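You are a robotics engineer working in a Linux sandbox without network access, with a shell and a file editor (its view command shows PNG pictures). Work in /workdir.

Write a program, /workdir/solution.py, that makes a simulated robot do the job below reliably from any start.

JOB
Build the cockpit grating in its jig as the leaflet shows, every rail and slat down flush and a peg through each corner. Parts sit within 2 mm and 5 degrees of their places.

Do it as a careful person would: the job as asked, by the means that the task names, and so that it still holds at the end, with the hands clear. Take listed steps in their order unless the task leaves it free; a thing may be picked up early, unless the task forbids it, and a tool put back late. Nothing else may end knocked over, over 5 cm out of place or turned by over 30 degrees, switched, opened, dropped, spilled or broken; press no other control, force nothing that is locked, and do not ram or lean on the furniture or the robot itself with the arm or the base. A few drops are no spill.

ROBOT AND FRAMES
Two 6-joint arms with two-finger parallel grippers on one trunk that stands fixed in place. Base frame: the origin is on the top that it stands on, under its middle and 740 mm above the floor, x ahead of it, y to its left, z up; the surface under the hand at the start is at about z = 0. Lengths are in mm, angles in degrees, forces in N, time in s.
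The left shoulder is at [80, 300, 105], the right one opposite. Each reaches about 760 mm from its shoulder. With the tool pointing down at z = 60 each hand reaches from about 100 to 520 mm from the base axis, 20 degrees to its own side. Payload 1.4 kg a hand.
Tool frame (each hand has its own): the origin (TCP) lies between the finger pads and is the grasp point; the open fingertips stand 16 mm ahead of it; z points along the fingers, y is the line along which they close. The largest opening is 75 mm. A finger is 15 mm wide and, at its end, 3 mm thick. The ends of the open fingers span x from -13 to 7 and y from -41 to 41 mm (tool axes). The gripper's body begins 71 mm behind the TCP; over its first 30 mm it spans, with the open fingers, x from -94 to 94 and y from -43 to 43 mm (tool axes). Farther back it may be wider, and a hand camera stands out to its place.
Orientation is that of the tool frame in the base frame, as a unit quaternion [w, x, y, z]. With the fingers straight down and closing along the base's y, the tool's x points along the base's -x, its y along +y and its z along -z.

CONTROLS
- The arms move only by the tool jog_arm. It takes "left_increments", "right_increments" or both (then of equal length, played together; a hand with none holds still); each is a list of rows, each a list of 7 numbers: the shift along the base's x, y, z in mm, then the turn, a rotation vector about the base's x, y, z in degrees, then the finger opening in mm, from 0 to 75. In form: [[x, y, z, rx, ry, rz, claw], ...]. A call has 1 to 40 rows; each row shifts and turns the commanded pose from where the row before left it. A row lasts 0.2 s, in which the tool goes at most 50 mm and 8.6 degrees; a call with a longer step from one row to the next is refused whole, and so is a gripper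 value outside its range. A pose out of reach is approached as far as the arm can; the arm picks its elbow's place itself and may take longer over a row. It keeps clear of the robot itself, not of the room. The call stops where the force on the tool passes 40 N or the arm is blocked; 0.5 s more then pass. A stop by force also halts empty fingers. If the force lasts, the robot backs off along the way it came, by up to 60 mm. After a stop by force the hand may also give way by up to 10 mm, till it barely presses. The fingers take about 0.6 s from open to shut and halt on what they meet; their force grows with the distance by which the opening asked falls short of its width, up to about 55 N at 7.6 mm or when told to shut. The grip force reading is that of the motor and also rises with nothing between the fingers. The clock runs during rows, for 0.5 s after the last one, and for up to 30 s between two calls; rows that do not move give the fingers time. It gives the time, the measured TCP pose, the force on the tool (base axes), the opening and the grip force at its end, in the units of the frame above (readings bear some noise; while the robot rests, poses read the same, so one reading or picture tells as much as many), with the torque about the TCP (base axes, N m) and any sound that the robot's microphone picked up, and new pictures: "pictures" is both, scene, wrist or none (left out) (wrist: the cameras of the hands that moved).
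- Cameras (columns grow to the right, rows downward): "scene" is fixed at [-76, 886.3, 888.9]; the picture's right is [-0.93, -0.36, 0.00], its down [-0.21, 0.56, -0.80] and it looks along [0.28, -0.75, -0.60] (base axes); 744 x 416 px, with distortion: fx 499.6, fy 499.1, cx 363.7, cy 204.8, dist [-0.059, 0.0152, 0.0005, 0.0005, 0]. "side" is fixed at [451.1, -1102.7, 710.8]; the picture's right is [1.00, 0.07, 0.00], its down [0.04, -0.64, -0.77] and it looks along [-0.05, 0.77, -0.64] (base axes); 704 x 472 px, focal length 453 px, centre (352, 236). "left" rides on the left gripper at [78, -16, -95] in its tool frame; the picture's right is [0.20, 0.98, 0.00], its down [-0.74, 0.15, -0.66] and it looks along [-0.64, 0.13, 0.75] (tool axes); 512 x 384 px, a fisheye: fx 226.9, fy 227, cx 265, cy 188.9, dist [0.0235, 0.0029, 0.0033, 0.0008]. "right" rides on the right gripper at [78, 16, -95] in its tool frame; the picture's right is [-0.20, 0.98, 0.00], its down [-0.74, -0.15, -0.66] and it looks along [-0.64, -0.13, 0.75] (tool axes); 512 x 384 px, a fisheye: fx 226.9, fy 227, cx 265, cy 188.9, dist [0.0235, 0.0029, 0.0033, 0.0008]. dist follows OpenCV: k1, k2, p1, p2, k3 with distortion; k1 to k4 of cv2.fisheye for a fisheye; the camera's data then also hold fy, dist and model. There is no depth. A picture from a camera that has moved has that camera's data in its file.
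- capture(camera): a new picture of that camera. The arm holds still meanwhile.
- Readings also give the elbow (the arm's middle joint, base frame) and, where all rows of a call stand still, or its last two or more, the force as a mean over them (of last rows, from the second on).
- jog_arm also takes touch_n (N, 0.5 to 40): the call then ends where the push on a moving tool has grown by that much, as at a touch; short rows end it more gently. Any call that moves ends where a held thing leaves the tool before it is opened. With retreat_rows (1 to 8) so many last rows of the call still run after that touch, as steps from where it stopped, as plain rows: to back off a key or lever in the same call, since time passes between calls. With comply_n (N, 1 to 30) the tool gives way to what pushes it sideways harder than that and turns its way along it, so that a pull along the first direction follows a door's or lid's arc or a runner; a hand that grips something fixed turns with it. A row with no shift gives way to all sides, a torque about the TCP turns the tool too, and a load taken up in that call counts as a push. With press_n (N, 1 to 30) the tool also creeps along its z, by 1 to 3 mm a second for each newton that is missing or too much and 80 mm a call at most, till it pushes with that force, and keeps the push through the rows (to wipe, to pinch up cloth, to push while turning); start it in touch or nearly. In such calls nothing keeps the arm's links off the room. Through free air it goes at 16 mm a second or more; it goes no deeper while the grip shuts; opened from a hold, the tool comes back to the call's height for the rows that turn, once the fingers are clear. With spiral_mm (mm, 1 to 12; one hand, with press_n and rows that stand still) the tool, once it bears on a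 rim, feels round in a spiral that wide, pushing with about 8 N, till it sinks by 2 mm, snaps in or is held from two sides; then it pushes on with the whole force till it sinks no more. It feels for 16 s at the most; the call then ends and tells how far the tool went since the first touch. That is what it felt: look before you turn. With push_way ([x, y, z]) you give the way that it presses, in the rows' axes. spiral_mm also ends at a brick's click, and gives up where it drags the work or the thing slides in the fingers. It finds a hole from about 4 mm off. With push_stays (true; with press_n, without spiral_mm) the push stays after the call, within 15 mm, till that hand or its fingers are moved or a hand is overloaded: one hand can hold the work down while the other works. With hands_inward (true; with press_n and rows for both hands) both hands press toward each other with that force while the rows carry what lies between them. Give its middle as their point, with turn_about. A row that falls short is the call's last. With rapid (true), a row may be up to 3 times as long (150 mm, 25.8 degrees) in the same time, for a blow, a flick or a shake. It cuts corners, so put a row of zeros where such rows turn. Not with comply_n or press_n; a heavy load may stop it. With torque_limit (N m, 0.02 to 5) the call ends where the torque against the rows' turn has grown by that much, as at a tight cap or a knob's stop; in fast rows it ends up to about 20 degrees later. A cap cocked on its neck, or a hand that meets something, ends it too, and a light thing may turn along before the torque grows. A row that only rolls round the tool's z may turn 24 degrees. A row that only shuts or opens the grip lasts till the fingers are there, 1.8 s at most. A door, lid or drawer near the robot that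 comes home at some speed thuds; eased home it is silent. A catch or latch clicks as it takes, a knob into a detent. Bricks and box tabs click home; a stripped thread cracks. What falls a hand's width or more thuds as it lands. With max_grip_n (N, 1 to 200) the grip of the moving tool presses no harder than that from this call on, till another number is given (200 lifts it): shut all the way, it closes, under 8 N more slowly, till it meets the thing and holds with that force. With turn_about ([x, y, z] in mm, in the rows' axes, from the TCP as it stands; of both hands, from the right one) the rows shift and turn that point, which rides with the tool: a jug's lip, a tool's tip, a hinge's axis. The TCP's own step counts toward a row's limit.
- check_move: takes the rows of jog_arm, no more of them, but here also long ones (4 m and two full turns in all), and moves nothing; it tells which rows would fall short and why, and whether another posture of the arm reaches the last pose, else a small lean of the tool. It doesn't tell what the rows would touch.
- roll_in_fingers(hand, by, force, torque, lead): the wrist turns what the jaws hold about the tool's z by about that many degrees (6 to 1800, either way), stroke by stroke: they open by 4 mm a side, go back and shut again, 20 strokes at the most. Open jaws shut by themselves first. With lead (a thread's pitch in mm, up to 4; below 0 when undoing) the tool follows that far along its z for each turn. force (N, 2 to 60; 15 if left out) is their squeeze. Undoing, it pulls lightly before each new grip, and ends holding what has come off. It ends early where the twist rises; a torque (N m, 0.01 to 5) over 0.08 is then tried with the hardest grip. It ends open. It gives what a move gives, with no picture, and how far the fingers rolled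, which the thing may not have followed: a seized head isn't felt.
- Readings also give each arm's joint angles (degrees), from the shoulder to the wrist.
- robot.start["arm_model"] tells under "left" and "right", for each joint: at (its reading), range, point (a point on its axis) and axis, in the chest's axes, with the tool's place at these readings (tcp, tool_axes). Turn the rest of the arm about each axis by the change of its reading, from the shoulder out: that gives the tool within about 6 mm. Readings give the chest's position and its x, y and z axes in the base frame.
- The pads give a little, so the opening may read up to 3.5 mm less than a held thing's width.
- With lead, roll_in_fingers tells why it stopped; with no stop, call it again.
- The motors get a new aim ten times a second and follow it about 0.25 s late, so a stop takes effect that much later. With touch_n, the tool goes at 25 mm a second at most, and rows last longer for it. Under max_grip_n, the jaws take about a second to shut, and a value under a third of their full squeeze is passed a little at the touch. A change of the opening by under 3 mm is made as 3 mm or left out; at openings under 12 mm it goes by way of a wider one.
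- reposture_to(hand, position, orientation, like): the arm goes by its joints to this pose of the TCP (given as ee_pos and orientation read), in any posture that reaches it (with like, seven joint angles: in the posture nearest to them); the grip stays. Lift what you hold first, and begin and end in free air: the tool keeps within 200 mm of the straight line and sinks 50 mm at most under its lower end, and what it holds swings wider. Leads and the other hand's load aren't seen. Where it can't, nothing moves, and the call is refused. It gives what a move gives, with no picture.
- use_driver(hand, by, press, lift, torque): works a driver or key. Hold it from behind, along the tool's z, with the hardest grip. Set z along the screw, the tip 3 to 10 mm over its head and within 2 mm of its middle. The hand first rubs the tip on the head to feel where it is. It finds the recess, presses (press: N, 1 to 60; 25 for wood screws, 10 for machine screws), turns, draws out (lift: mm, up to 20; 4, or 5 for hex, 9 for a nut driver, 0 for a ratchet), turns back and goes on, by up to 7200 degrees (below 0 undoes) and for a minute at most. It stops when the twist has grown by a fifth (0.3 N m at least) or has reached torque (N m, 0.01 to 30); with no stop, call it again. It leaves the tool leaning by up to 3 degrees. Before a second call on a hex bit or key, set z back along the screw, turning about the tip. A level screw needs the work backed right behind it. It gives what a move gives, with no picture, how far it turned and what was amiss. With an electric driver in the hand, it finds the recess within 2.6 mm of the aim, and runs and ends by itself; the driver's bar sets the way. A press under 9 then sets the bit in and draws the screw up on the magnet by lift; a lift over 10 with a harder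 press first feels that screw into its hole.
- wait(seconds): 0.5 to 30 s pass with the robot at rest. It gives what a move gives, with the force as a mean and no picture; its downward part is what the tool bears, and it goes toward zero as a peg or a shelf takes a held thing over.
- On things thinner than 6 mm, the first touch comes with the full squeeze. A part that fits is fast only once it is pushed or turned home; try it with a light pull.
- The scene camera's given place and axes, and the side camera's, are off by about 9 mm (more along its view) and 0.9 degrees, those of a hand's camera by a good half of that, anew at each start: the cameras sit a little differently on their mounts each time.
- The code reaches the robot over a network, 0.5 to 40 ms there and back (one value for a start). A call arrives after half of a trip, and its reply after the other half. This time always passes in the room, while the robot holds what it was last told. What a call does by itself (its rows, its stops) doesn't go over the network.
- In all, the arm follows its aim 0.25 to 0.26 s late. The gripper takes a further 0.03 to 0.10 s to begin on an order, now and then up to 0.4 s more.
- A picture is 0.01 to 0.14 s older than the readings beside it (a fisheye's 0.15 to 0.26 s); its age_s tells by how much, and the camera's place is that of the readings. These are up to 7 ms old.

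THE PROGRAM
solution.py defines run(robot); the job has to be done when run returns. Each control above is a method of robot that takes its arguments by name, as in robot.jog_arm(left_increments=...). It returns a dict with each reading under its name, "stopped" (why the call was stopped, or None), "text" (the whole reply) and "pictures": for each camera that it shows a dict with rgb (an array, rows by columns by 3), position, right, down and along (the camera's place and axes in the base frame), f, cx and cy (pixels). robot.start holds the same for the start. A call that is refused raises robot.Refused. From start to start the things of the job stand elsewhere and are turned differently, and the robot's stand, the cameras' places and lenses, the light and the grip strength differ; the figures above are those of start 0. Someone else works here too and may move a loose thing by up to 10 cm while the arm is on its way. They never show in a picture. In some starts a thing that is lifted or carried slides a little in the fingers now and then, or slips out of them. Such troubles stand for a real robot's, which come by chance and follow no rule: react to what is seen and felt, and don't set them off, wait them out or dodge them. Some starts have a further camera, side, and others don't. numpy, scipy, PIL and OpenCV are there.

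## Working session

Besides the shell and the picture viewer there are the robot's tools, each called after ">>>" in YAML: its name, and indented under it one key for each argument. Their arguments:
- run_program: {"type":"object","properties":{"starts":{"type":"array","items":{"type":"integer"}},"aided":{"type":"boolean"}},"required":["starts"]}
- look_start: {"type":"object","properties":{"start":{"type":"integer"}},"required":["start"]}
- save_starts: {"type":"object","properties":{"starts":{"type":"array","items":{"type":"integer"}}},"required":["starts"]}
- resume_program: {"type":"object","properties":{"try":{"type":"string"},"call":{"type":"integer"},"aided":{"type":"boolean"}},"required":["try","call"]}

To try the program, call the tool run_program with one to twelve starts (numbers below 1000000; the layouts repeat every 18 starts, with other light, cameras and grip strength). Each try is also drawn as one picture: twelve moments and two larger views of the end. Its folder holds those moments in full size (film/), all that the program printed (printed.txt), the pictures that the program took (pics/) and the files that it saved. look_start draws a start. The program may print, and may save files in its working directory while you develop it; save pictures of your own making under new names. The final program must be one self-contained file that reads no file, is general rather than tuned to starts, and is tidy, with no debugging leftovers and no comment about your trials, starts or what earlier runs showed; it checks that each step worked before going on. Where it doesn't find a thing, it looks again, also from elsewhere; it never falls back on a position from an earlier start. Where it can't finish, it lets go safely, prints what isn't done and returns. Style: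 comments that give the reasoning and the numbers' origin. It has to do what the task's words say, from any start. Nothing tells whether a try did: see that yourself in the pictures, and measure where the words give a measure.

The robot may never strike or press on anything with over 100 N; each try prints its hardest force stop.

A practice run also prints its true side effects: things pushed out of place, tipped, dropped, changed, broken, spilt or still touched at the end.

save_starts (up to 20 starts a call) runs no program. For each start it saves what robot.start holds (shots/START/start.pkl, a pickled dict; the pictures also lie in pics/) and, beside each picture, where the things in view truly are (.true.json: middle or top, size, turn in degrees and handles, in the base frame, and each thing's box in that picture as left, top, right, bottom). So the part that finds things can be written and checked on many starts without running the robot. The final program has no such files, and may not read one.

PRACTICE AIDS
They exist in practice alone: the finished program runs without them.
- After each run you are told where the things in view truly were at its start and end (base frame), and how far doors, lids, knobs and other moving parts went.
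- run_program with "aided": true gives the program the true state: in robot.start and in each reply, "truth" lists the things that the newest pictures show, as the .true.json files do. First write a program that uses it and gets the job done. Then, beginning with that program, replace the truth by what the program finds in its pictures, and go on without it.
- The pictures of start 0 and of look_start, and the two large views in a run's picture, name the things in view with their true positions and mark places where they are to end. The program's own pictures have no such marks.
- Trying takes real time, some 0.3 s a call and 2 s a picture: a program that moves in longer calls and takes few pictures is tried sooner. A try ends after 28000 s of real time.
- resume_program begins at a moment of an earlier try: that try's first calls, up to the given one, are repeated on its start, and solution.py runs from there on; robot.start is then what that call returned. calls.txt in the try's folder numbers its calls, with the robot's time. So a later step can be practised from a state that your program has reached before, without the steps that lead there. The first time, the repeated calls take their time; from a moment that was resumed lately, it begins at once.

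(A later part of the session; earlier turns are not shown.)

```bash
cd /workdir; cat src/40_scene.py src/45_search.py
```

```text
# ---------------------------------------------------------------- what is believed about the bench

class Scene:
    """One Kalman filter over both arms' calibrations and the poses of all things at rest."""
    # What the calibration leaves unexplained in a camera's pose, anew in each picture.
    JITTER = spread(0.12, 0.4)

    def __init__(self):
        self.calibrations = {hand: Calibration(hand) for hand in HANDS}
        self.things = []
        self.P = np.diag(np.tile(Calibration.SPREAD, len(HANDS)) ** 2)

    def span(self, item):
        """Where a hand's or a thing's unknowns stand in the state."""
        size = len(Calibration.SPREAD)
        if item in HANDS:
            return np.arange(size) + size * HANDS.index(item)
        return np.arange(6) + size * len(HANDS) + 6 * self.things.index(item)

    def add(self, thing, doubt):
        self.things.append(thing)
        self.P = np.pad(self.P, (0, 6))
        self.loosen(thing, doubt)
        return thing

    def remove(self, thing):
        self.P = np.delete(np.delete(self.P, self.span(thing), 0), self.span(thing), 1)
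        self.things.remove(thing)

    def loosen(self, thing, doubt):
        """Allow that the thing has moved by about this much."""
        self.P[self.span(thing), self.span(thing)] += doubt ** 2

    def doubt(self, thing):
        return np.sqrt(np.diag(self.P)[self.span(thing)])

    def of_kind(self, *kinds):
        return [thing for thing in self.things if thing.kind in kinds]

    def step(self, change):
        for hand, calibration in self.calibrations.items():
            calibration.values += change[self.span(hand)]
        for thing in self.things:
            thing.T = motion(change[self.span(thing)], thing.centre) @ thing.T

    def measure(self, H, miss, noise):
        """The plain Kalman update for H @ state = miss."""
        gain = np.linalg.solve(H @ self.P @ H.T + np.diag(noise ** 2), H @ self.P).T
        self.step(gain @ miss)
        self.P -= gain @ H @ self.P
        self.P = (self.P + self.P.T) / 2

    def learn_mount(self, hand, lens, tips, opening):
        """The fingertips' pixels tie the camera to the fingers."""
        calibration = self.calibrations[hand]
        points = (FINGER_APEX + [0, opening / 2, 0]) * [[1, -1, 1], [1, 1, 1]]

        def pixels(values):
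            return lens.project(apply(inverse(calibration.mount(values)), points)).ravel()

        H = np.zeros((4, len(self.P)))
        steps = Calibration.SPREAD * 1e-3
        H[:, self.span(hand)] = np.array([pixels(calibration.values + step) - pixels(calibration.values)
                                          for step in np.diag(steps)]).T / steps
        self.measure(H, tips.ravel() - pixels(calibration.values), np.full(4, 0.7))

    def slopes(self, view, targets):
        """How the twists of the view's camera and of the targets follow from the state."""
        H = np.zeros((6 + 6 * len(targets), len(self.P)))
        H[:6, self.span(view.calibration.hand)] = view.calibration.camera_slopes(view.q, view.way)
        for k, thing in enumerate(targets):
            H[np.arange(6) + 6 * k + 6, self.span(thing)] = 1
        return H

    def place_roughly(self, view, thing, T, noise):
        """Learn that the view, with its pose as it stands, shows the thing about at T."""
        H = self.slopes(view, [thing])
        carried = np.r_[H[:3], H[3:6] + np.cross(H[:3].T, thing.centre - view.eye).T]
        self.measure(H[6:] - carried, twist_between(thing.T, T, thing.centre), noise)

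    def observe(self, view, load=None, tries=1):
        """Fit a view, the load of its hand included, and learn from it if it bears the belief out."""
        view.reset()
        targets = [thing for thing in self.things if view.sight_of(thing) > 0.02]
        riders = [load.thing] if load else []
        H = self.slopes(view, targets)
        prior = H @ self.P @ H.T
        prior[:6, :6] += np.diag(self.JITTER ** 2)
        n, joint = len(prior), prior
        if load:
            load.thing.T = view.T @ load.grasp
            turn = np.kron(np.eye(2), view.T[:3, :3])
            joint = block_diag(prior, turn @ load.doubt @ turn.T)
        before = [thing.T for thing in targets]
        view.edges = view.best_fit(targets + riders, joint, self.things + riders, riders, tries) if len(joint) > 6 else None
        for thing, T in zip(targets, before):
            thing.T = T
        if view.edges and view.edges.support > 0:
            gain = np.linalg.solve(prior, H @ self.P).T
            self.step(gain @ view.edges.twists[:n])
            self.P -= gain @ (prior - view.edges.covariance[:n, :n]) @ gain.T
            self.P = (self.P + self.P.T) / 2
            if load:
                load.grasp = inverse(view.T) @ load.thing.T
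                load.doubt = turn.T @ view.edges.covariance[n:, n:] @ turn
            return True
        return False
# ---------------------------------------------------------------- finding things

IS_BENCH, IS_WOOD, IS_TEAK, IS_PALE, IS_PAPER = range(5)


class Chart:
    """A grid over all of the bench that the arms can reach."""
    LOW, HIGH = np.array([-250.0, -1150]), np.array([1000.0, 1150])

    def __init__(self, cell):
        self.cell = cell
        axes = [np.arange(a, b, cell) for a, b in zip(self.LOW, self.HIGH)]
        self.xy = np.stack(np.meshgrid(*axes, indexing="ij"), -1)
        self.size = self.xy.shape[:2]

    def index(self, points):
        cells = np.nan_to_num((points[..., :2] - self.LOW) / self.cell + 0.5).astype(int)
        return cells[..., 0].clip(0, self.size[0] - 1), cells[..., 1].clip(0, self.size[1] - 1)

    def outline(self, points):
        """The cells under the convex hull of these points."""
        mask = np.zeros(self.size, np.uint8)
        corners = ((points[:, :2] - self.LOW) / self.cell * 16)[:, ::-1].round().astype(np.int32)
        return cv2.fillConvexPoly(mask, cv2.convexHull(corners), 1, shift=4) > 0

    def grow(self, image, by):
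        size = 2 * round(by / self.cell) + 1
        disc = cv2.getStructuringElement(cv2.MORPH_ELLIPSE, (size, size))
        return cv2.dilate(image.astype(np.float32), disc).astype(image.dtype)

    def paint(self, views, stuff, heights, screens=()):
        """For each cell how much it looks like this stuff at all of these heights; 0.5 where unseen.

        What stands upright covers its cell at each height, whereas its slanted image beside the cell
        doesn't. Near views from above count most. Screens are tall things that hide the bench.
        """
        total, weights = np.zeros(self.size), np.zeros(self.size)
        for view in views:
            near = np.nonzero(np.hypot(*np.moveaxis(self.xy - view.eye[:2], -1, 0)) < 1.9 * view.eye[2])
            value, weight = 1.0, 1.0
            for z in heights:
                points = np.c_[self.xy[near], np.full(len(near[0]), z)]
                pixels = view.project(points)
                value = np.minimum(value, look_up(view.stuff[stuff], pixels) / 255)
                weight = weight * ramp(view.margin(pixels), 2, 6)
            distance = np.linalg.norm(points - view.eye, axis=1)
            if screens:
                weight *= cast(screens, view.eye, (points - view.eye) / distance[:, None])[2] < 0
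            weight *= (view.eye[2] / distance) ** 3 * (350 / distance) ** 2
            total[near] += weight * value
            weights[near] += weight
        return (total + 0.5e-3) / (weights + 1e-3)

    def match(self, layers, centres, template, angles):
        """Lay a template on each centre at each angle; the best score (0 to 1) of each, and its pose.

        A template's rows are x, y, layer and weight, which is negative where the layer is to be empty.
        """
        cells = np.flatnonzero(centres)
        weights = (template[:, 3] / np.abs(template[:, 3]).sum()).astype(np.float32)
        flat = np.array(layers, np.float32).ravel() - 0.5
        scores = np.zeros((len(angles), len(cells)))
        for row, angle in zip(scores, angles):
            steps = (template[:, :2] @ rot_z(angle)[:2, :2].T / self.cell).round()
            offsets = (steps @ [self.size[1], 1] + template[:, 2] * centres.size).astype(int)
            row += 0.5 + flat.take(cells[:, None] + offsets, mode="clip") @ weights
        places = np.c_[self.xy.reshape(-1, 2)[cells], 0 * cells]
        return scores.max(0), pose(rot_z(angles[scores.argmax(0)]), places)


def group(xs, ys, weight, layer=0):
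    """Rows of a template that share this weight."""
    points = np.array(list(itertools.product(xs, ys)), float)
    return np.c_[points, np.tile([layer, weight / len(points)], (len(points), 1))]


def oblong(length, width, gap):
    """The template of an oblong whose edges are tested `gap` inside and outside."""
    x, y, both = length / 2, width / 2, np.array([-1, 1])
    along, across = np.linspace(gap - x, x - gap, 14), np.linspace(gap - y, y - gap, 3)
    return np.concatenate([group(along, across, 0.3), group(along, both * (y + gap), -0.3),
                           *(group(both * (x + k * gap), across, -np.sign(k) * 0.1) for k in (-2.5, -1, 1, 2.5))])


def disc(radius):
    ring = Dowel.ring(np.arange(8) * np.pi / 4)[:, :2]
    return np.concatenate([np.c_[ring * radius * share, np.tile([0, weight], (8, 1))]
                           for share, weight in ((0, 0.5), (0.45, 1), (1.7, -1.2))])


def sight_jig(view):
    """How well one view shows the jig's board, and where it seems to lie."""
    chart = Chart(8.0)
    board = chart.paint([view], IS_PALE, [BOARD_TOP])
    centres = cv2.blur(board, (15, 15)) > 0.6
    if not centres.any():
        return 0.0, None
    scores, poses = chart.match([board], centres, oblong(*2 * SHAPES[JIG].hi[:2], 16), np.arange(-90, 90, 3) * DEG)
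    return scores.max(), poses[scores.argmax()]


def align_jig(view, T):
    """Tilt and shift the jig till its board covers the pale pixels, by breeding from the best draws.

    An uncalibrated camera is some degrees off, too far for the edges to be told from their neighbours'.
    """
    v, u = (k * 5 for k in np.nonzero(view.free[::5, ::5] > 3))
    rays = view.rays(np.c_[u, v])

    def inside(poses, rays):
        """How far within the board's outline each ray meets its plane."""
        eye, rays = apply(inverse(poses), view.eye)[..., None, :], rays @ poses[..., :3, :3]
        at = eye + rays * (BOARD_TOP - eye[..., 2:]) / np.minimum(rays[..., 2:], -1e-3)
        return (SHAPES[JIG].hi[:2] - np.abs(at[..., :2])).min(-1)

    near = np.abs(inside(T, rays)) < 60
    pale = view.stuff[IS_PALE][v[near], u[near]] / 255 - 0.4
    rng = np.random.default_rng(0)
    scale = spread(5, [20, 20, 25])
    mean, covariance = np.zeros(6), np.diag(scale ** 2)
    for _ in range(14):
        draws = rng.multivariate_normal(mean, covariance, 300)
        poses = T @ pose(rot_x(draws[:, 0]) @ rot_y(draws[:, 1]) @ rot_z(draws[:, 2]), draws[:, 3:])
        best = np.argsort(((draws / scale) ** 2).sum(1) - ramp(inside(poses, rays[near]), -5, 5) @ pale)[:45]
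        covariance = (draws[best] - mean).T @ (draws[best] - mean) / len(best)
        mean = draws[best].mean(0)
    return poses[best[0]]


ON_THE_BENCH = spread([0.03, 0.03, 2.5], [3, 3, 0.1])


def calibrate_on_jig(scene, views):
    """Find the jig and, from it, both arms' errors. False if no view shows it well."""
    sightings = [sight_jig(view) for view in views]
    for k in np.argsort([-score for score, _ in sightings]):
        view, (score, T) = views[k], sightings[k]
        if score < 0.72:
            break
        T = align_jig(view, T)
        trial = Thing(JIG, T)
        if confirm(scene, [view], trial, spread(1.5, [4, 4, 10])) < 0.5:
            continue
        if not scene.of_kind(JIG):
            scene.add(Thing(JIG, pose(rot_z(heading(T)), T[:3, 3] * [1, 1, 0])), ON_THE_BENCH * [1, 1, 10, 30, 30, 1])
        jig, = scene.of_kind(JIG)
        seen = inverse(view.T) @ trial.T @ pose(rot_z(np.pi * (trial.T[:3, 0] @ jig.T[:3, 0] < 0)))
        for _ in range(2):
            view.reset()
            scene.place_roughly(view, jig, view.T @ seen, spread(2.0, 8.0))
        scene.observe(view, tries=2)
    return bool(scene.of_kind(JIG))


def confirm(scene, views, thing, doubt):
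    """Fit a supposed thing to the views that show it best; the share of its edges that they bear out."""
    covariance, matched, count = np.diag(doubt ** 2), 0.0, 0
    others = [other for other in scene.things if other.kind != JIG or thing.kind != JIG]
    for view in sorted(views, key=lambda view: -view.sight_of(thing))[:3]:
        T = view.T
        edges = view.best_fit([thing], block_diag(np.diag(spread(0.1, 0.7) ** 2), covariance), [*others, thing])
        view.T = T
        if edges:
            covariance = edges.covariance[6:, 6:]
            share, n = edges.agreement(thing)
            matched, count = matched + share * n, count + n
    return matched / (count + 5)


def find_leaflet(scene, views):
    """The card leans back, so its template has a row of points on each of several levels."""
    chart, levels = Chart(8.0), np.array([12, 60, 110, 160])
    layers = [chart.paint(views, IS_PAPER, [z]) for z in levels] + [chart.paint(views, IS_BENCH, [0])]
    half, back = SHAPES[LEAFLET].hi[1], levels * LEAFLET_LEAN[0, 2] / LEAFLET_LEAN[2, 2]
    along, beside = np.linspace(15 - half, half - 15, 12), np.array([-20 - half, 20 + half])
    template = np.concatenate([group([x], ys, weight, k) for k, x in enumerate(back)
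                               for ys, weight in ((along, 1), (beside, -0.7))]
                              + [group([-12], along, 1, len(levels)), group([12], along, -1, len(levels))])
    centres = (layers[0] > 0.5) & chart.grow(layers[-1] > 0.6, 30)
    if centres.any():
        scores, poses = chart.match(layers, centres, template, np.arange(0, 360, 3) * DEG)
        leaflet = Thing(LEAFLET, poses[scores.argmax()] @ LEAFLET_LEAN)
        if scores.max() > 0.68:
            confirm(scene, views, leaflet, spread(2, [6, 6, 3]))
            scene.add(leaflet, spread(1, 3))


def find_parts(scene, views, absent):
    """Look for the things that `absent` counts by kind in what the known things leave unexplained."""
    chart, screens = Chart(2.5), scene.of_kind(LEAFLET)
    jig, = scene.of_kind(JIG)
    board = chart.outline(jig.corners)
    # The neighbouring benches hold wooden things too, but they don't lie on blue.
    at_hand = chart.grow(chart.paint(views, IS_BENCH, [0], screens) > 0.6, 20) | board

    def search(kinds, stuff, heights, least):
        kinds = [kind for kind in kinds if absent[kind]]
        if not kinds:
            return
        layer = chart.paint(views, stuff, heights, screens)
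        taken = np.any([chart.outline(thing.corners) for thing in scene.things
                        if stuff == IS_WOOD or thing.kind != JIG] + [~at_hand], axis=0)
        taken = chart.grow(taken, 3)
        layer[taken] = np.minimum(layer[taken], 0.4)
        centres, found = (layer > 0.45) & ~taken, []
        for kind in kinds if centres.any() else ():
            rests = resting_poses(kind)[:1] if max(heights) > BAR_HEIGHT else resting_poses(kind)[kind == PEG:]
            sizes = [tuple(np.ptp(apply(T, box_corners(SHAPES[kind])), axis=0)[:2].round()) for T in rests]
            for size in set(sizes):
                gap = 4.0 if size[1] > 15 else 3.0
                template = oblong(*size, gap) if size[0] > size[1] else disc(size[0] / 2)
                scores, poses = chart.match([layer], centres, template, np.arange(0, 180, 2.5) * DEG)
                options = [T for T, own in zip(rests, sizes) if own == size]
                found += [(score, kind, T, options) for score, T in zip(scores, poses) if score > least]
        for score, kind, T, options in sorted(found, key=lambda entry: -entry[0]):
            at = chart.index(T[:3, 3])
            if taken[at] or not absent[kind]:
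                continue
            trials = [Thing(kind, shift(z=BOARD_TOP * board[at]) @ T @ rest) for rest in options]
            taken |= chart.grow(chart.outline(trials[0].corners), 8)
            shares = [confirm(scene, views, trial, ON_THE_BENCH) + 0.04 * (trial.T[2, 2] > 0.9) for trial in trials]
            print(kind, round(score, 2), T[:2, 3], np.array(shares))
            if max(shares) > 0.35:
                scene.add(trials[np.argmax(shares)], ON_THE_BENCH)
                absent[kind] -= 1

    search(BARS, IS_TEAK, (5, 15), 0.7)
    search([RACK], IS_WOOD, (5, 15), 0.75)
    search([PEG], IS_WOOD, (7, 17, 27), 0.62)
    search([PEG], IS_WOOD, (6,), 0.7)
```

```bash
cd /workdir; cat src/50_arm.py; cat dev/x_base.py
```

```text
# ---------------------------------------------------------------- driving an arm

class Arm:
    """One arm: what it was told, what it reads and what it holds.

    The joints are springs with dry friction, so `aim` (the commanded joints) and `q`
    (the read ones) differ by up to a degree, and by more when the hand presses.
    """
    FRICTION = np.array([0.3, 0.9, 0.7, 0.6, 0.4, 0.45]) * DEG     # the lag at which each joint starts to move
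    PLAY = 0.12 * DEG
    STIFFNESS = np.array([80, 80, 80, 10, 10, 10]) * 1e3           # N mm a radian, measured by pressing on the jig

    def __init__(self, robot, calibration):
        self.robot, self.calibration, self.hand = robot, calibration, calibration.hand
        self.reply = robot.start
        self.q = read_joints(self.reply, self.hand)
        self.aim, self.way = self.q.copy(), np.zeros(6)
        self.claw = self.opening
        self.held, self.grasp, self.grasp_doubt = None, None, None     # the grasp is in the camera's frame

    @property
    def opening(self):
        return self.reply[self.hand + "_grip_width"]

    @property
    def tool(self):
        return self.calibration.tool(self.q, self.way)

    def play(self, aims, claw=None, **options):
        """Run one row for each of these commanded joint angles. False if the robot stopped short."""
        self.claw = self.claw if claw is None else float(claw)
        for first in range(0, len(aims), 40):
            chunk = aims[first:first + 40]
            poses = [forward(self.hand, q) for q in (self.aim, *chunk)]
            twists = [twist_between(a, b, a[:3, 3]) for a, b in zip(poses, poses[1:])]
            rows = [[*twist[3:].tolist(), *(twist[:3] / DEG).tolist(), self.claw] for twist in twists]
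            self.reply = self.robot.jog_arm(**{self.hand + "_increments": rows}, **options)
            q = read_joints(self.reply, self.hand)
            self.follow_backlash(chunk, q)
            if self.reply["stopped"] or "out of reach" in self.reply["text"]:
                # The robot then goes on from where it is.
                self.aim = q.copy()
                return False
            self.aim = np.array(chunk[-1])
        return True

    def follow_backlash(self, aims, end):
        """Note the sense in which each joint moved last on its way to `end`."""
        trail = [self.q]
        for aim in aims[:-1]:
            trail.append(np.clip(trail[-1], aim - 1.3 * self.FRICTION, aim + 1.3 * self.FRICTION))
        for step in np.diff([*trail, end], axis=0):
            self.way = np.clip(self.way + step / self.PLAY, -1, 1)
        self.q = end

    def rows_along(self, points, stride=40.0, turn=7.5 * DEG):
        """Aims along a polyline in joint space, eased at both ends, within the limits of one row."""
        points = np.array([self.aim, *points])
        fine = np.concatenate([np.linspace(a, b, 8, endpoint=False) for a, b in zip(points, points[1:])] + [points[-1:]])
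        poses = [forward(self.hand, q) for q in fine]
        twists = np.array([twist_between(a, b, a[:3, 3]) for a, b in zip(poses, poses[1:])])
        cost = np.maximum(np.linalg.norm(twists[:, 3:], axis=1) / stride, np.linalg.norm(twists[:, :3], axis=1) / turn)
        along = np.r_[0, np.cumsum(cost + 1e-9)]
        pace = np.ones(int(along[-1]) + 3)
        pace[[0, -2, -1]] = 0.5, 0.7, 0.3
        marks = np.cumsum(pace) / pace.sum() * along[-1]
        if along[-1] > pace.sum():
            marks = np.linspace(0, along[-1], len(pace) + 1)[1:]
        return list(np.array([np.interp(marks, along, joint) for joint in fine.T]).T)

    def settle(self, goal, rounds=4, tolerance=0.6):
        """Bring the readings to `goal` against the friction, by adding up what is still missing."""
        for _ in range(rounds):
            miss = twist_between(forward(self.hand, self.q), forward(self.hand, goal), forward(self.hand, self.q)[:3, 3])
            # A turn counts as the shift it gives 150 mm away, at the end of a rail.
            if max(np.linalg.norm(miss[3:]), 150 * np.linalg.norm(miss[:3])) < tolerance:
                return
            aim = self.aim + np.clip(0.7 * (goal - self.q), -2 * DEG, 2 * DEG)
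            self.play([aim, aim])

    def strain(self, q, point, force):
        """What to add to an aim so that the hand, staying at q, pushes with this force at this point."""
        frames = links(self.hand, q)
        point = apply(frames[-1] @ inverse(self.calibration.tool(q)), point)
        return np.array([T[:3, axis] @ np.cross(point - T[:3, 3], force)
                         for T, axis in zip(frames, (2, 1, 1, 1, 0, 2))]) / self.STIFFNESS

    def picture(self):
        return self.robot.capture(camera=self.hand)["pictures"][self.hand]
import pickle,time
np.set_printoptions(precision=2,suppress=True,linewidth=220)
def P(*a):
    with open('out.txt','a') as f: print(*a,file=f)
class Counter:
    def __init__(s,robot,n=0): s.r=robot;s.n=n;s.start=robot.start;s.Refused=robot.Refused;s.truth=robot.start.get('truth')
    def __getattr__(s,k):
        f=getattr(s.r,k)
        def g(**kw):
            o=f(**kw);s.n+=1
            if o.get('truth'): s.truth=o['truth']
            return o
        return g
def ori(yaw=0,pitch=0,roll=0): return rot_z(yaw*DEG)@rot_y(-pitch*DEG)@rot_x(roll*DEG)@DOWN
def show(T): 
    return '[%.2f %.2f %.2f | %.2f %.2f %.2f]'%(*T[:3,3],*(rot_vector(T[:3,:3])/DEG))
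def overlay(view,s=2):
    m=view.edges
    im=cv2.resize(view.rgb[:,:,::-1],None,fx=s,fy=s,interpolation=cv2.INTER_CUBIC)
    if m is not None:
        for (u,v),w,e in zip(m.uv,m.weight,m.telling):
            cv2.circle(im,(int((u+.5)*s*8-4),int((v+.5)*s*8-4)),8,(0,255,0) if w>.3 else (0,0,255) if e else (255,0,0),-1,cv2.LINE_AA,3)
    return im
class X:
    def __init__(s,robot):
        s.robot=Counter(robot);s.scene=Scene()
        if 'right_grip_width' not in robot.start: s.robot.start=pickle.load(open('/workdir/shots/0/start.pkl','rb'))
        s.arms={h:Arm(s.robot,s.scene.calibrations[h]) for h in HANDS}
        s.a=s.arms['right']
    def save(s):
        r=s.robot;s.n=r.n;s.robot=None
        for a in s.arms.values(): a.robot=None
        pickle.dump((s.n,s.scene.__dict__['P'],{h:c.values for h,c in s.scene.calibrations.items()},
            [(t.kind,t.T) for t in s.scene.things],
            {h:(a.q,a.aim,a.way,a.claw,(a.held.kind if a.held else None),a.grasp,a.grasp_doubt,{k:v for k,v in a.reply.items() if k!='pictures'}) for h,a in s.arms.items()}),open(f'state_{r.n}.pkl','wb'))
        s.robot=r
        for a in s.arms.values(): a.robot=r
        P('SAVED at call',r.n,'t',s.a.reply['time_s'])
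    def load(s,f):
        n,PP,cal,things,arms=pickle.load(open('/workdir/runs/'+f,'rb'))
        s.robot.n=n;s.scene.P=PP
        for h in HANDS:
            s.scene.calibrations[h].values=cal[h];a=s.arms[h]
            a.q,a.aim,a.way,a.claw,k,a.grasp,a.grasp_doubt,a.reply=arms[h]
            a.held=Thing(k,np.eye(4)) if k else None
        s.scene.things=[Thing(k,T) for k,T in things]
        s.jig=s.scene.of_kind(JIG)[0]
        if 'MOCK' in globals():
            MOCK.things=[Thing(k,T) for k,T in things]
            for h,a in s.arms.items():
                MOCK.q[h]=a.q.copy();MOCK.cmd[h]=forward(h,a.aim);MOCK.cal[h].values=cal[h].copy();MOCK.open[h]=a.opening
                if a.held: t=Thing(a.held.kind,a.calibration.camera(a.q,a.way)@a.grasp);MOCK.things.append(t);MOCK.held[h]=(t,a.calibration.mount()@a.grasp)
    def go(s,T,claw=None,stride=40,settle=0,line=False):
        a=s.a;q=a.calibration.joints(T,a.way)
        assert q is not None,show(T)
        pts=[q]
        if line:
            T0=a.tool;pts=[a.calibration.joints(blend(T0,T,k/4),a.way) for k in (1,2,3,4)]
        ok=a.play(a.rows_along(pts,stride),claw)
        if not ok: P('STOP',a.reply['text'])
        a.settle(q,settle)
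    def look(s,reaches=(5,2.5),targets=None,tag=''):
        a=s.a;pic=a.picture();t=time.process_time()
        v=s.scene.observe(a,pic,reaches,targets)
        d=twist_between(a.calibration.camera(a.q,a.way),v.T,v.eye)
        P('look',s.robot.n,tag,'%.2fs'%(time.process_time()-t),'resid',d[:3]/DEG,d[3:],[(t.kind[:7],'%.2f/%d'%v.edges.agreement(t)) for t in v.edges.things if v.edges.agreement(t)[1]>8] if v.edges else None)
        cv2.imwrite(f'o{s.robot.n:03d}.jpg',overlay(v))
        return v
    def near(s,kind,x,y): return min(s.scene.of_kind(kind),key=lambda t:np.hypot(*(t.centre[:2]-[x,y])))
    def grip_pose(s,thing,along,back=False,pitch=0,tip=2.5):
        # tool pose relative to the thing; camera on the thing's -x side unless back
        R=rot_z(np.pi*back)@ori(0,pitch)
        return pose(R,np.array([along,0,tip])-R@[4,0,18.3])
    def pick(s,thing,G,gap=16):
        a=s.a;w=2*thing.shape.hi[1]
        def goal(): return (thing.T if thing.kind!=PEG else shift(*thing.T[:3,3]))@G
        s.go(raised(a,goal(),70),w+gap);s.look()
        s.go(shift(0,0,28)@goal(),stride=20,settle=2);s.look()
        s.go(goal(),stride=12,settle=3,line=True)
        P('at grasp',show(inverse(goal())@a.tool))
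        a.play([a.aim],0);a.play([a.aim])
        P('gripped',a.opening,a.reply[a.hand+'_finger_force'],show(inverse(goal())@a.tool))
        g=inverse(a.tool)@thing.T;c=apply(g,thing.middle)
        if thing.kind!=PEG:
            y=g[:3,1]*np.sign(g[1,1]);g=motion(np.r_[np.cross(y,[0,1,0]),0,0,0],c-g[:3,0]*(c@g[:3,0]))@g
        g[1,3]-=apply(g,thing.middle)[1]
        a.held=thing;s.scene.remove(thing);a.grasp=inverse(a.calibration.mount())@g;a.grasp_doubt=np.diag(spread(.5,.7)**2)
        P('grasp guess',show(inverse(g)@inverse(G)))
        s.go(raised(a,a.tool,25),stride=15);s.go(raised(a,a.tool,30),stride=20)
        s.look();P('grasp seen ',show(inverse(a.calibration.mount()@a.grasp)@inverse(G)),np.sqrt(np.diag(a.grasp_doubt))/spread(1,1))
    def part(s): return s.resid@s.a.calibration.camera(s.a.q,s.a.way)@s.a.grasp
    resid=np.eye(4)
    def joints_for(s,T):
        a=s.a;return a.calibration.joints(inverse(s.resid)@T@inverse(a.grasp)@inverse(a.calibration.mount()),a.way)
    def carry(s,T,stride=40,settle=0):
        q=s.joints_for(T);assert q is not None
        s.a.play(s.a.rows_along([q],stride));s.a.settle(q,settle)
    def see(s,seat,tag='seen'):
        a=s.a;v=s.look();s.resid=v.T@inverse(a.calibration.camera(a.q,a.way))
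        P('   ',tag,show(inverse(s.jig.T@seat)@a.held.T),'grasp',show(a.calibration.mount()@a.grasp@inverse(pose(DOWN))))
    def servo(s,seat,off,n=3):
        for i in range(n):
            s.see(seat)
            e=twist_between(s.a.held.T,s.jig.T@seat@off,s.a.held.centre)
            if max(np.abs(e[3:5]).max(),130*abs(e[2]),60*np.abs(e[:2]).max())<.35: break
            s.a.settle(s.joints_for(s.jig.T@seat@off),4,.3)
    def report(s,seat,tag):
        o=s.a.reply;P('  ',s.robot.n,tag,show(inverse(s.jig.T@seat)@s.part()),(s.a.aim-s.a.q)/DEG,o.get(s.a.hand+'_mean force'),o['stopped'] or '')
    def release(s,gap=12,lift=45):
        a=s.a;t=a.held;t.T=s.part();a.play([a.aim],2*t.shape.hi[1]+gap);a.held=None
        s.scene.add(t,spread(1.5,2));s.resid=np.eye(4);s.go(raised(a,a.tool,20),stride=15);s.go(raised(a,a.tool,lift-20),stride=15)
        return t
    def tell(s,t,seat):
        s.look();P('RESULT',t.kind,show(inverse(s.jig.T@seat)@t.T),s.scene.doubt(t)/spread(1,1))
        c=min([k for k in s.robot.truth if k['name']==t.kind],key=lambda k:np.linalg.norm(k['centre']-t.centre));P('  truth',c['centre'],c['yaw'],c['tilt'],c['foot_top_z'])
def seat_of(x,y,yaw): return pose(rot_z(yaw*DEG),(x,y,BOARD_TOP))
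def D(dx=0,dy=0,dz=0,rx=0,ry=0,rz=0): return pose(rot_about(np.array([rx,ry,rz])*DEG),(dx,dy,dz))
def probe(x,seat,hover,offs,low=-6):
    a=x.a
    for off in offs:
        S=x.jig.T@seat@off
        x.carry(S@shift(0,0,hover+6),stride=10);x.carry(S@shift(0,0,hover),stride=5,settle=4)
        h=inverse(x.jig.T@seat)@x.part();lag=a.aim-x.joints_for(S@shift(0,0,hover))
        a.play([x.joints_for(S@shift(0,0,z))+lag for z in np.linspace(hover,low,9)]+[x.joints_for(S@shift(0,0,low))+lag]*2)
        P('probe',show(h),'->',show(inverse(x.jig.T@seat)@x.part()),a.reply[a.hand+'_mean force'])
def track(x,seat,offs,rows=3,lag=0):
    """play a polyline of offsets from the seat; rows per segment"""
    a=x.a;S=x.jig.T@seat;qs=[a.aim]+[x.joints_for(S@o)+lag for o in offs];aims=[]
    for q0,q1 in zip(qs,qs[1:]): aims+=list(np.linspace(q0,q1,rows+1)[1:])
    a.play(aims+[aims[-1]]*2)
def hover(x,seat,off):
    S=x.jig.T@seat
    x.carry(S@shift(0,0,8)@off,stride=10);x.carry(S@off,stride=5,settle=3)
    x.see(seat,'hover');return x.resid
def keys(x,seat,frames,lag,tail=2):
    a=x.a;S=x.jig.T@seat;aims=[];q0=a.aim
    for off,F,n in frames:
        q=x.joints_for(S@off);q1=q+lag+a.strain(q,(S@off)[:3,3],S[:3,:3]@F)
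        aims+=list(np.linspace(q0,q1,n+1)[1:]);q0=q1
    a.play(aims+[q0]*tail)
FIT={LONG_RAIL:(6.4,6.4,3,3,7,1),SHORT_RAIL:(10,6.4,3,4,0,1.5),BEARER:(20,10,3,5,8,1.5),SLAT:(20,10,3,5,8,4)}
def insert(x,seat,sx,sy,verbose=True,err=np.eye(4),N=4,F=6):
    a=x.a;t=a.held;z1,z2,bx,by,roll,pitch=FIT[t.kind];bx*=sx;by*=sy;roll*=sy;pitch*=-sx
    rise=t.shape.hi[0]*np.sin(abs(pitch)*DEG)+t.shape.hi[1]*np.sin(abs(roll)*DEG)
    top=D(bx,by,z1+rise+3,roll,pitch);S=x.jig.T@seat
    x.resid=np.eye(4);x.carry(S@shift(0,0,12)@top,stride=25);x.see(seat,'above');x.carry(S@err@top,stride=6,settle=3)
    lag=a.aim-x.joints_for(S@err@top);r=x.resid
    if verbose: x.see(seat,'hover')
    stages=[[(D(bx,by,z1,roll,pitch),(0,0,-N),5)],
            [(D(0,by,z1-2,roll,pitch),(-F*sx,0,-N),4),(D(0,by,z2+1,roll,0),(-F*sx*.6,0,-N),4)],
            [(D(0,0,z2,roll,0),(0,-F*sy,-N),4),(D(0,0,z2-3,0,0),(0,-F*sy,-N),4),(D(0,0,0),(0,-F*sy*.4,-N-2),3)],
            [(D(),(4*np.cos(k*np.pi/2),4*np.sin(k*np.pi/2),-9),2) for k in range(5)]+[(D(),(0,0,-8),1)]]
    if not verbose: stages=[sum(stages,[])]
    for k,st in enumerate(stages):
        x.resid=r;keys(x,err@seat if False else seat@err,st,lag);x.report(seat,k);x.see(seat,f'stage{k}')
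    x.resid=r;keys(x,seat,[(D(),(0,0,-1),2)],lag,0)
    return (inverse(S)@t.T)[2,3]<1.5
def raised(a,T,h):
    u=unit(np.cross(T[:3,3]-ARM_BASE[a.hand],[0,0,1]))
    for k in range(0,40,2):
        N=shift(0,0,h)@motion(np.r_[u*k*DEG,0,0,0],T[:3,3])@T
        if a.calibration.joints(N,a.way,3*DEG) is not None: return N
def lift(x,h=45): x.go(raised(x.a,x.a.tool,h),stride=12)
def creep(a,q,rows=2):
    aim=q+(a.aim-a.q);a.play(list(np.linspace(a.aim,aim,rows+1)[1:])+[aim])
def approach(x,seat,top,verbose=True):
    a=x.a;S=x.jig.T@seat
    x.resid=np.eye(4);x.carry(S@shift(0,0,20)@top,stride=25);creep(a,x.joints_for(S@shift(0,0,12)@top));x.see(seat,'above')
    for z in (8,4,0): creep(a,x.joints_for(S@shift(0,0,z)@top));x.report(seat,'creep')
    return a.aim-a.q,x.resid
def insert_peg(x,seat,yaw,tilt=13,b=3.5,N=4,F=4):
    a=x.a;t=a.held;seat=seat@D(rz=yaw)
    # keep the peg's own turn as it is held
    g=a.calibration.mount()@a.grasp;a.grasp=a.grasp@pose(rot_z(np.arctan2(-g[0,1],-g[0,0])))
    s=np.sign(tilt)
    lag,r=approach(x,seat,D(-b*s,0,25,0,tilt));x.see(seat,'hover')
    stages=[[(D(-b*s,0,20,0,tilt),(0,0,0),2),(D(-b*s,0,19.5,0,tilt),(0,0,-N),3)],
            [(D(0,0,19,0,tilt),(F*s,0,-N),4)],[(D(0,0,16),(F*s*.7,0,-N),5),(D(0,0,10),(0,0,-N),3)],
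            [(D(0,0,6),(4*np.cos(k*np.pi/3),4*np.sin(k*np.pi/3),-5),2) for k in range(8)]+[(D(),(0,0,-6),2)],[(D(),(0,0,-20),4)]]
    for k,st in enumerate(stages):
        x.resid=r;keys(x,seat,st,lag);x.report(seat,k);x.see(seat,f'stage{k}')
    x.resid=r;keys(x,seat,[(inverse(x.jig.T@seat)@t.T,(0,0,-1),3)],lag,0)
    return (inverse(x.jig.T@seat)@t.T)[2,3]<1.5
```

```bash
cd /workdir; cat dev/t15.py dev/lib.py dev/build.py dev/mock.py dev/layouts.py; cat dev/x6.py
```

```text
exec(open('/workdir/dev/lib.py').read())
import layouts
def load(f):
    scene=Scene();S=pickle.load(open(f,'rb'))
    return scene,[View(s['picture'],scene.calibrations[s['hand']],s['q'],s['way'],s['opening']) for s in S]
def boot(scene,views):
    for h in HANDS:
        own=[v for v in views if v.calibration.hand==h];c=scene.calibrations[h]
        tips=find_fingertips([v.rgb for v in own],own[0].lens,c.mount(),own[0].opening)
        if tips is not None: scene.learn_mount(h,own[0].lens,tips,own[0].opening)
        for v in own: v.reset()
    t=time.time();calibrate_on_jig(scene,views);jig,=scene.of_kind(JIG)
    for v in sorted(views,key=lambda v:-v.sight_of(jig)): scene.observe(v,tries=2)
    for v in views: v.reset()
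    print('jig',jig.T[:2,3],['%.2f/%d'%v.edges.agreement(jig) for v in views if v.edges],time.time()-t)
    find_leaflet(scene,views);L=scene.of_kind(LEAFLET)[0];print('leaflet',L.T[:3,3],rot_vector(L.T[:3,:3])/DEG,time.time()-t)
    find_parts(scene,views,dict(KIT));print(time.time()-t)
    return jig
if __name__=='__main__':
  for n in (0,6,10):
    scene,views=load(f'runs/016_start{n}/survey.pkl');jig=boot(scene,views)
import sys,glob,pickle,json,time
sys.path.insert(0,'/workdir/dev')
for _f in sorted(glob.glob('/workdir/src/*.py')): exec(compile(open(_f).read(),_f,'exec'))
np.set_printoptions(precision=2,suppress=True,linewidth=200)
from mont import mont
def overlay(view,m,s=2):
    im=cv2.resize(view.rgb[:,:,::-1],None,fx=s,fy=s,interpolation=cv2.INTER_CUBIC)
    if m is not None:
        for (u,v),w,e in zip(m.uv,m.weight,m.telling):
            cv2.circle(im,(int((u+.5)*s*8-4),int((v+.5)*s*8-4)),8,(0,255,0) if w>.3 else (0,0,255) if e else (255,0,0),-1,cv2.LINE_AA,3)
    return im
import sys,glob
def source(): return '\n\n'.join(open(f).read().rstrip()+'\n' for f in sorted(glob.glob('/workdir/src/*.py')))
if __name__=='__main__':
    s=source()
    for f in sys.argv[1:]: s+='\n\n'+open(f).read()
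    open('/workdir/solution.py','w').write(s);compile(s,'solution.py','exec')
"""Offline stand-in for the robot: kinematics with friction, crude grasping, ray-cast pictures. Only for catching logic errors."""
import sys,os,pickle,numpy as np,cv2,json,time
sys.path.insert(0,'/workdir/dev')
import layouts
G={}
exec(compile(open('/workdir/solution.py').read(),'solution.py','exec'),G)
globals().update({k:v for k,v in G.items() if not k.startswith('__')})
from scipy.spatial.transform import Rotation as Rot
class Mock:
    class Refused(Exception): pass
    def __init__(s,n,seed=0,aided=False):
        s.rng=rng=np.random.default_rng(seed+n);s.st=pickle.load(open(f'/workdir/shots/{n%18}/start.pkl','rb'));s.aided=aided
        s.things=[Thing(t['name'],pose(rot_z(t['yaw']*DEG),(*t['centre'][:2],t['foot_top_z'][0]))) for t in layouts.truth(n%18)]
        fx=json.load(open('/workdir/dev/fixed.json')).get(str(n%18),{}) if os.path.exists('/workdir/dev/fixed.json') else {JIG:[395,-190,0]}
        for k,(x,y,a) in fx.items(): s.things.append(Thing(k,pose(rot_z(a*DEG),(x,y,0))))
        s.cal={h:Calibration(h) for h in HANDS}
        for c in s.cal.values(): c.values=rng.normal(size=27)*Calibration.SPREAD*.6
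        s.q={h:read_joints(s.st,h) for h in HANDS};s.cmd={h:forward(h,s.q[h]) for h in HANDS};s.way={h:np.zeros(6) for h in HANDS}
        s.open={h:75. for h in HANDS};s.held={h:None for h in HANDS};s.t=0;s.calls=0;s.pics=0;s.warn=set()
        s.start=s.reply();s.start['pictures']=dict(s.st['pictures'])
        for h in HANDS: s.start['pictures'][h]=s.render(h)
    def tool(s,h): return s.cal[h].tool(s.q[h],s.way[h])
    def reply(s,text=''):
        o={'stopped':None,'text':text,'time_s':round(s.t,1),'pictures':{}}
        for h in HANDS:
            q=s.q[h];T=forward(h,q);x,y,z,w=Rot.from_matrix(T[:3,:3]).as_quat()
            a=q/DEG*READ_SIGN[h]+[0,0,90,90,90,0]
            o.update({h+'_ee_pos':list(T[:3,3].round(1)),h+'_orientation':list(np.round([w,x,y,z],3)),h+'_joint angles':list(np.insert(a,2,0).round(1)),
                      h+'_grip_width':round(s.open[h],1),h+'_contact_force':[0,0,0],h+'_mean force':[0,0,0],h+'_moment':[0,0,0],h+'_finger_force':50. if s.held[h] else 0.})
        if s.aided: o['truth']=[{'name':t.kind,'centre':list(t.centre.round()),'yaw':round(heading(t.T)/DEG),'tilt':0,'foot_top_z':[t.T[2,3],0]} for t in s.things if t.kind in (*BARS,PEG)]
        return o
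    def render(s,name):
        p=dict(s.st['pictures'][name]);lens=Lens(p);H,W=p['rgb'].shape[:2]
        T=s.cal[name].camera(s.q[name],s.way[name]) if name in HANDS else pose(np.array([p['right'],p['down'],p['along']]).T,p['position'])
        v,u=np.indices((H,W));rays=lens.rays(np.stack([u,v],-1).reshape(-1,2)+s.rng.uniform(-.3,.3,(H*W,2)))@T[:3,:3].T
        im=PALETTE[cast(s.things,T[:3,3],rays)[1]].reshape(H,W,3).astype(np.float32)
        if name in HANDS: im[cv2.erode(gripper_mask(lens,s.cal[name].mount(),s.open[name],(H,W)).astype(np.uint8),np.ones((3,3)))>0]=30
        p['rgb']=(cv2.GaussianBlur(im,(0,0),.9)+s.rng.normal(size=im.shape)*1.5).clip(0,255).astype(np.uint8);s.pics+=1
        return p
    def capture(s,camera):
        s.calls+=1;return {'pictures':{camera:s.render(camera)},'text':'','stopped':None,**({'truth':s.reply()['truth']} if s.aided else {})}
    def wait(s,seconds): s.calls+=1;s.t+=seconds;return s.reply()
    def low(s,h,q):
        T=s.cal[h].tool(q,s.way[h]);pts=apply(T,[[0,s.open[h]/2+1,16],[0,-s.open[h]/2-1,16]]);d=pts[:,2].min()
        jig=[t for t in s.things if t.kind==JIG][0]
        if s.held[h]:
            t,g=s.held[h];c=apply(T@g,t.middle);b=apply(T@g,t.shape.skin())[:,2].min()
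            d=min(d,b-(BOARD_TOP if jig.distance(np.array([[*c[:2],5]]))[0]<0 else 0))
        elif s.open[h]<10:
            p=pts.mean(0)
            for t in s.things:
                if t.kind!=LEAFLET and t.distance(p[None])[0]<0: d=min(d,p[2]-t.T[2,3]-t.shape.hi[2])
        return d
    def jog_arm(s,left_increments=None,right_increments=None,pictures=None,**kw):
        s.calls+=1;text=''
        for h,rows in (('left',left_increments),('right',right_increments)):
            if rows is None: continue
            json.dumps(rows);assert 1<=len(rows)<=40
            for r in rows:
                if np.linalg.norm(r[:3])>50 or np.linalg.norm(r[3:6])>8.6 or not 0<=r[6]<=75: raise s.Refused(str(r))
            for r in rows:
                s.t+=.2;C=s.cmd[h]=pose(rot_about(np.array(r[3:6])*DEG)@s.cmd[h][:3,:3],s.cmd[h][:3,3]+r[:3])
                aim=solve_joints(h,C)
                if aim is None or (aim<JOINT_MIN-.03).any() or (aim>JOINT_MAX+.03).any():
                    text='hand out of reach';print('MOCK out of reach',None if aim is None else aim/DEG);s.cmd[h]=forward(h,s.q[h]);break
                f=np.array([.3,.9,.7,.6,.4,.45])*DEG*s.rng.uniform(.85,1.15,6);q=np.clip(s.q[h],aim-f,aim+f)
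                d=s.low(h,q)
                if d<0:
                    q2=solve_joints(h,shift(0,0,-d)@forward(h,q));q=q if q2 is None else q2
                s.way[h]=np.clip(s.way[h]+(q-s.q[h])/(.12*DEG),-1,1);s.q[h]=q;T=s.tool(h)
                if s.held[h]:
                    t,g=s.held[h];t.T=T@g
                    if r[6]>s.open[h]+1: s.held[h]=None;s.drop(t)
                if not s.held[h]:
                    for t in s.things:
                        if t.kind in (*BARS,PEG) and r[6]<s.open[h]:
                            w=t.shape.hi[1]*2;ys=np.linspace(-s.open[h]/2,s.open[h]/2,20)
                            if r[6]<w<s.open[h] and (t.distance(apply(T,np.c_[0*ys,ys,0*ys+12]))<2).any():
                                g=inverse(T)@t.T;c=apply(g,t.middle)
                                if t.kind!=PEG:
                                    y=g[:3,1]*np.sign(g[1,1]);at=c-g[:3,0]*(c@g[:3,0]);g=motion(np.r_[np.cross(y,[0,1,0]),0,0,0],at)@g
                                g[1,3]-=apply(g,t.middle)[1];s.held[h]=(t,g);s.open[h]=w-1.;break
                    else: s.open[h]=r[6]
                for t in s.things:
                    if not(s.held[h] and s.held[h][0] is t):
                        pts=apply(T,[[x,y*(s.open[h]/2+th),z] for z,x0,x1,th in FINGER[1:] for x in (x0,x1) for y in (1,-1)]+[[78,0,-95]])
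                        if t.distance(pts).min()<-1.5 and (s.calls,t.kind) not in s.warn: s.warn.add((s.calls,t.kind));print('MOCK hit',s.calls,h,t.kind,t.centre.round())
        s.t+=.5;o=s.reply(text)
        if pictures: o['pictures']={h:s.render(h) for h,r in (('left',left_increments),('right',right_increments)) if r}
        return o
    def drop(s,t):
        jig=[k for k in s.things if k.kind==JIG][0];c=t.centre
        z=BOARD_TOP if jig.distance(np.array([[*c[:2],5]]))[0]<0 else 0
        t.T=pose(rot_z(heading(t.T)),(*c[:2],z))
        if z and 'SEATS' in G:
            S=min([jig.T@T@pose(rot_z(a)) for k,T in G['SEATS'] if k==t.kind for a in (0,np.pi)],key=lambda S:np.abs(S-t.T).sum())
            if np.linalg.norm(S[:3,3]-t.T[:3,3])<4: t.T=S
if __name__=='__main__':
    os.makedirs('/workdir/dev/mockrun',exist_ok=True);os.chdir('/workdir/dev/mockrun');os.system('rm -f *')
    m=Mock(int(sys.argv[1]),aided='aided' in sys.argv);t=time.time();G['MOCK']=m
    G['run'](m);print('mock done: calls',m.calls,'pics',m.pics,'sim s',round(m.t),'real',round(time.time()-t))
import json,glob,cv2,numpy as np,pickle,sys
sys.path.insert(0,'/workdir/dev')
from mont import mont
def truth(n):
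    out={}
    for f in glob.glob(f'/workdir/shots/{n}/pics/*.true.json'):
        for t in json.load(open(f))['things']:
            out[(t['name'],tuple(t['centre']))]=t
    return list(out.values())
if __name__=='__main__':
    ims=[]
    for n in range(18):
        s=0.42
        im=np.full((int(900*s),int(1500*s),3),255,np.uint8)
        P=lambda x,y:(int((650-y)*s),int((850-x)*s))
        for b in (300,-300):
            cv2.circle(im,P(60,b),int(50*s),(0,0,0),1);cv2.circle(im,P(60,b),int(510*s),(200,200,200),1);cv2.circle(im,P(60,b),int(650*s),(220,220,255),1)
        T=truth(n)
        for t in T:
            c=t['centre'];a=np.radians(t['yaw']);u=np.array([np.cos(a),np.sin(a)]);v=np.array([-u[1],u[0]])
            L,W=t['size'][0]/2,t['size'][1]/2
            pts=np.array([P(*(np.array(c[:2])+i*L*u+j*W*v)) for i,j in ((1,1),(1,-1),(-1,-1),(-1,1))])
            col={'long rail':(0,0,200),'short rail':(0,140,255),'corner peg':(200,0,200),'long bearer':(0,150,0),'cross slat':(200,100,0)}.get(t['name'],(0,0,0))
            cv2.fillPoly(im,[pts],col)
            if 'rail' in t['name']: cv2.circle(im,P(*(np.array(c[:2])+22*v)),2,(0,0,0),-1)
        st=pickle.load(open(f'/workdir/shots/{n}/start.pkl','rb'))
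        for h in ('left','right'): cv2.drawMarker(im,P(*st[h+'_ee_pos'][:2]),(0,0,0),markerSize=8)
        cv2.putText(im,f'{n} ({len(T)})',(5,18),0,0.6,(0,0,0),2)
        ims.append(im)
    mont(ims,'/workdir/dev/layouts.png',3,630)
def run(robot):
    x=X(robot);shots=[];t0=time.time()
    for h,s in (('left',1),('right',-1)):
        a=x.a=x.arms[h]
        for side,azs in ((1,(40,-5,-50)),(-1,(-45,0,45,90))):
            for az in azs:
                q=np.array([az*s,10,-8,-6,36*side*s,-90*side*s])*DEG
                up=a.q.copy();up[1:4]=q[1:4]
                if not a.play(a.rows_along([up,q],45,8*DEG)): P('STOP',a.reply['text'][-400:])
                pic=a.picture();shots.append(dict(hand=h,q=a.q,way=a.way,opening=a.opening,picture=pic))
                P(h,az,show(a.calibration.camera(a.q,a.way)),a.calibration.camera(a.q,a.way)[:3,2],a.reply['time_s'],time.time())
        a.play(a.rows_along([np.array([70*s,-10,10,-10,0,0])*DEG],45,8*DEG))
    pickle.dump(shots,open('survey.pkl','wb'))
```

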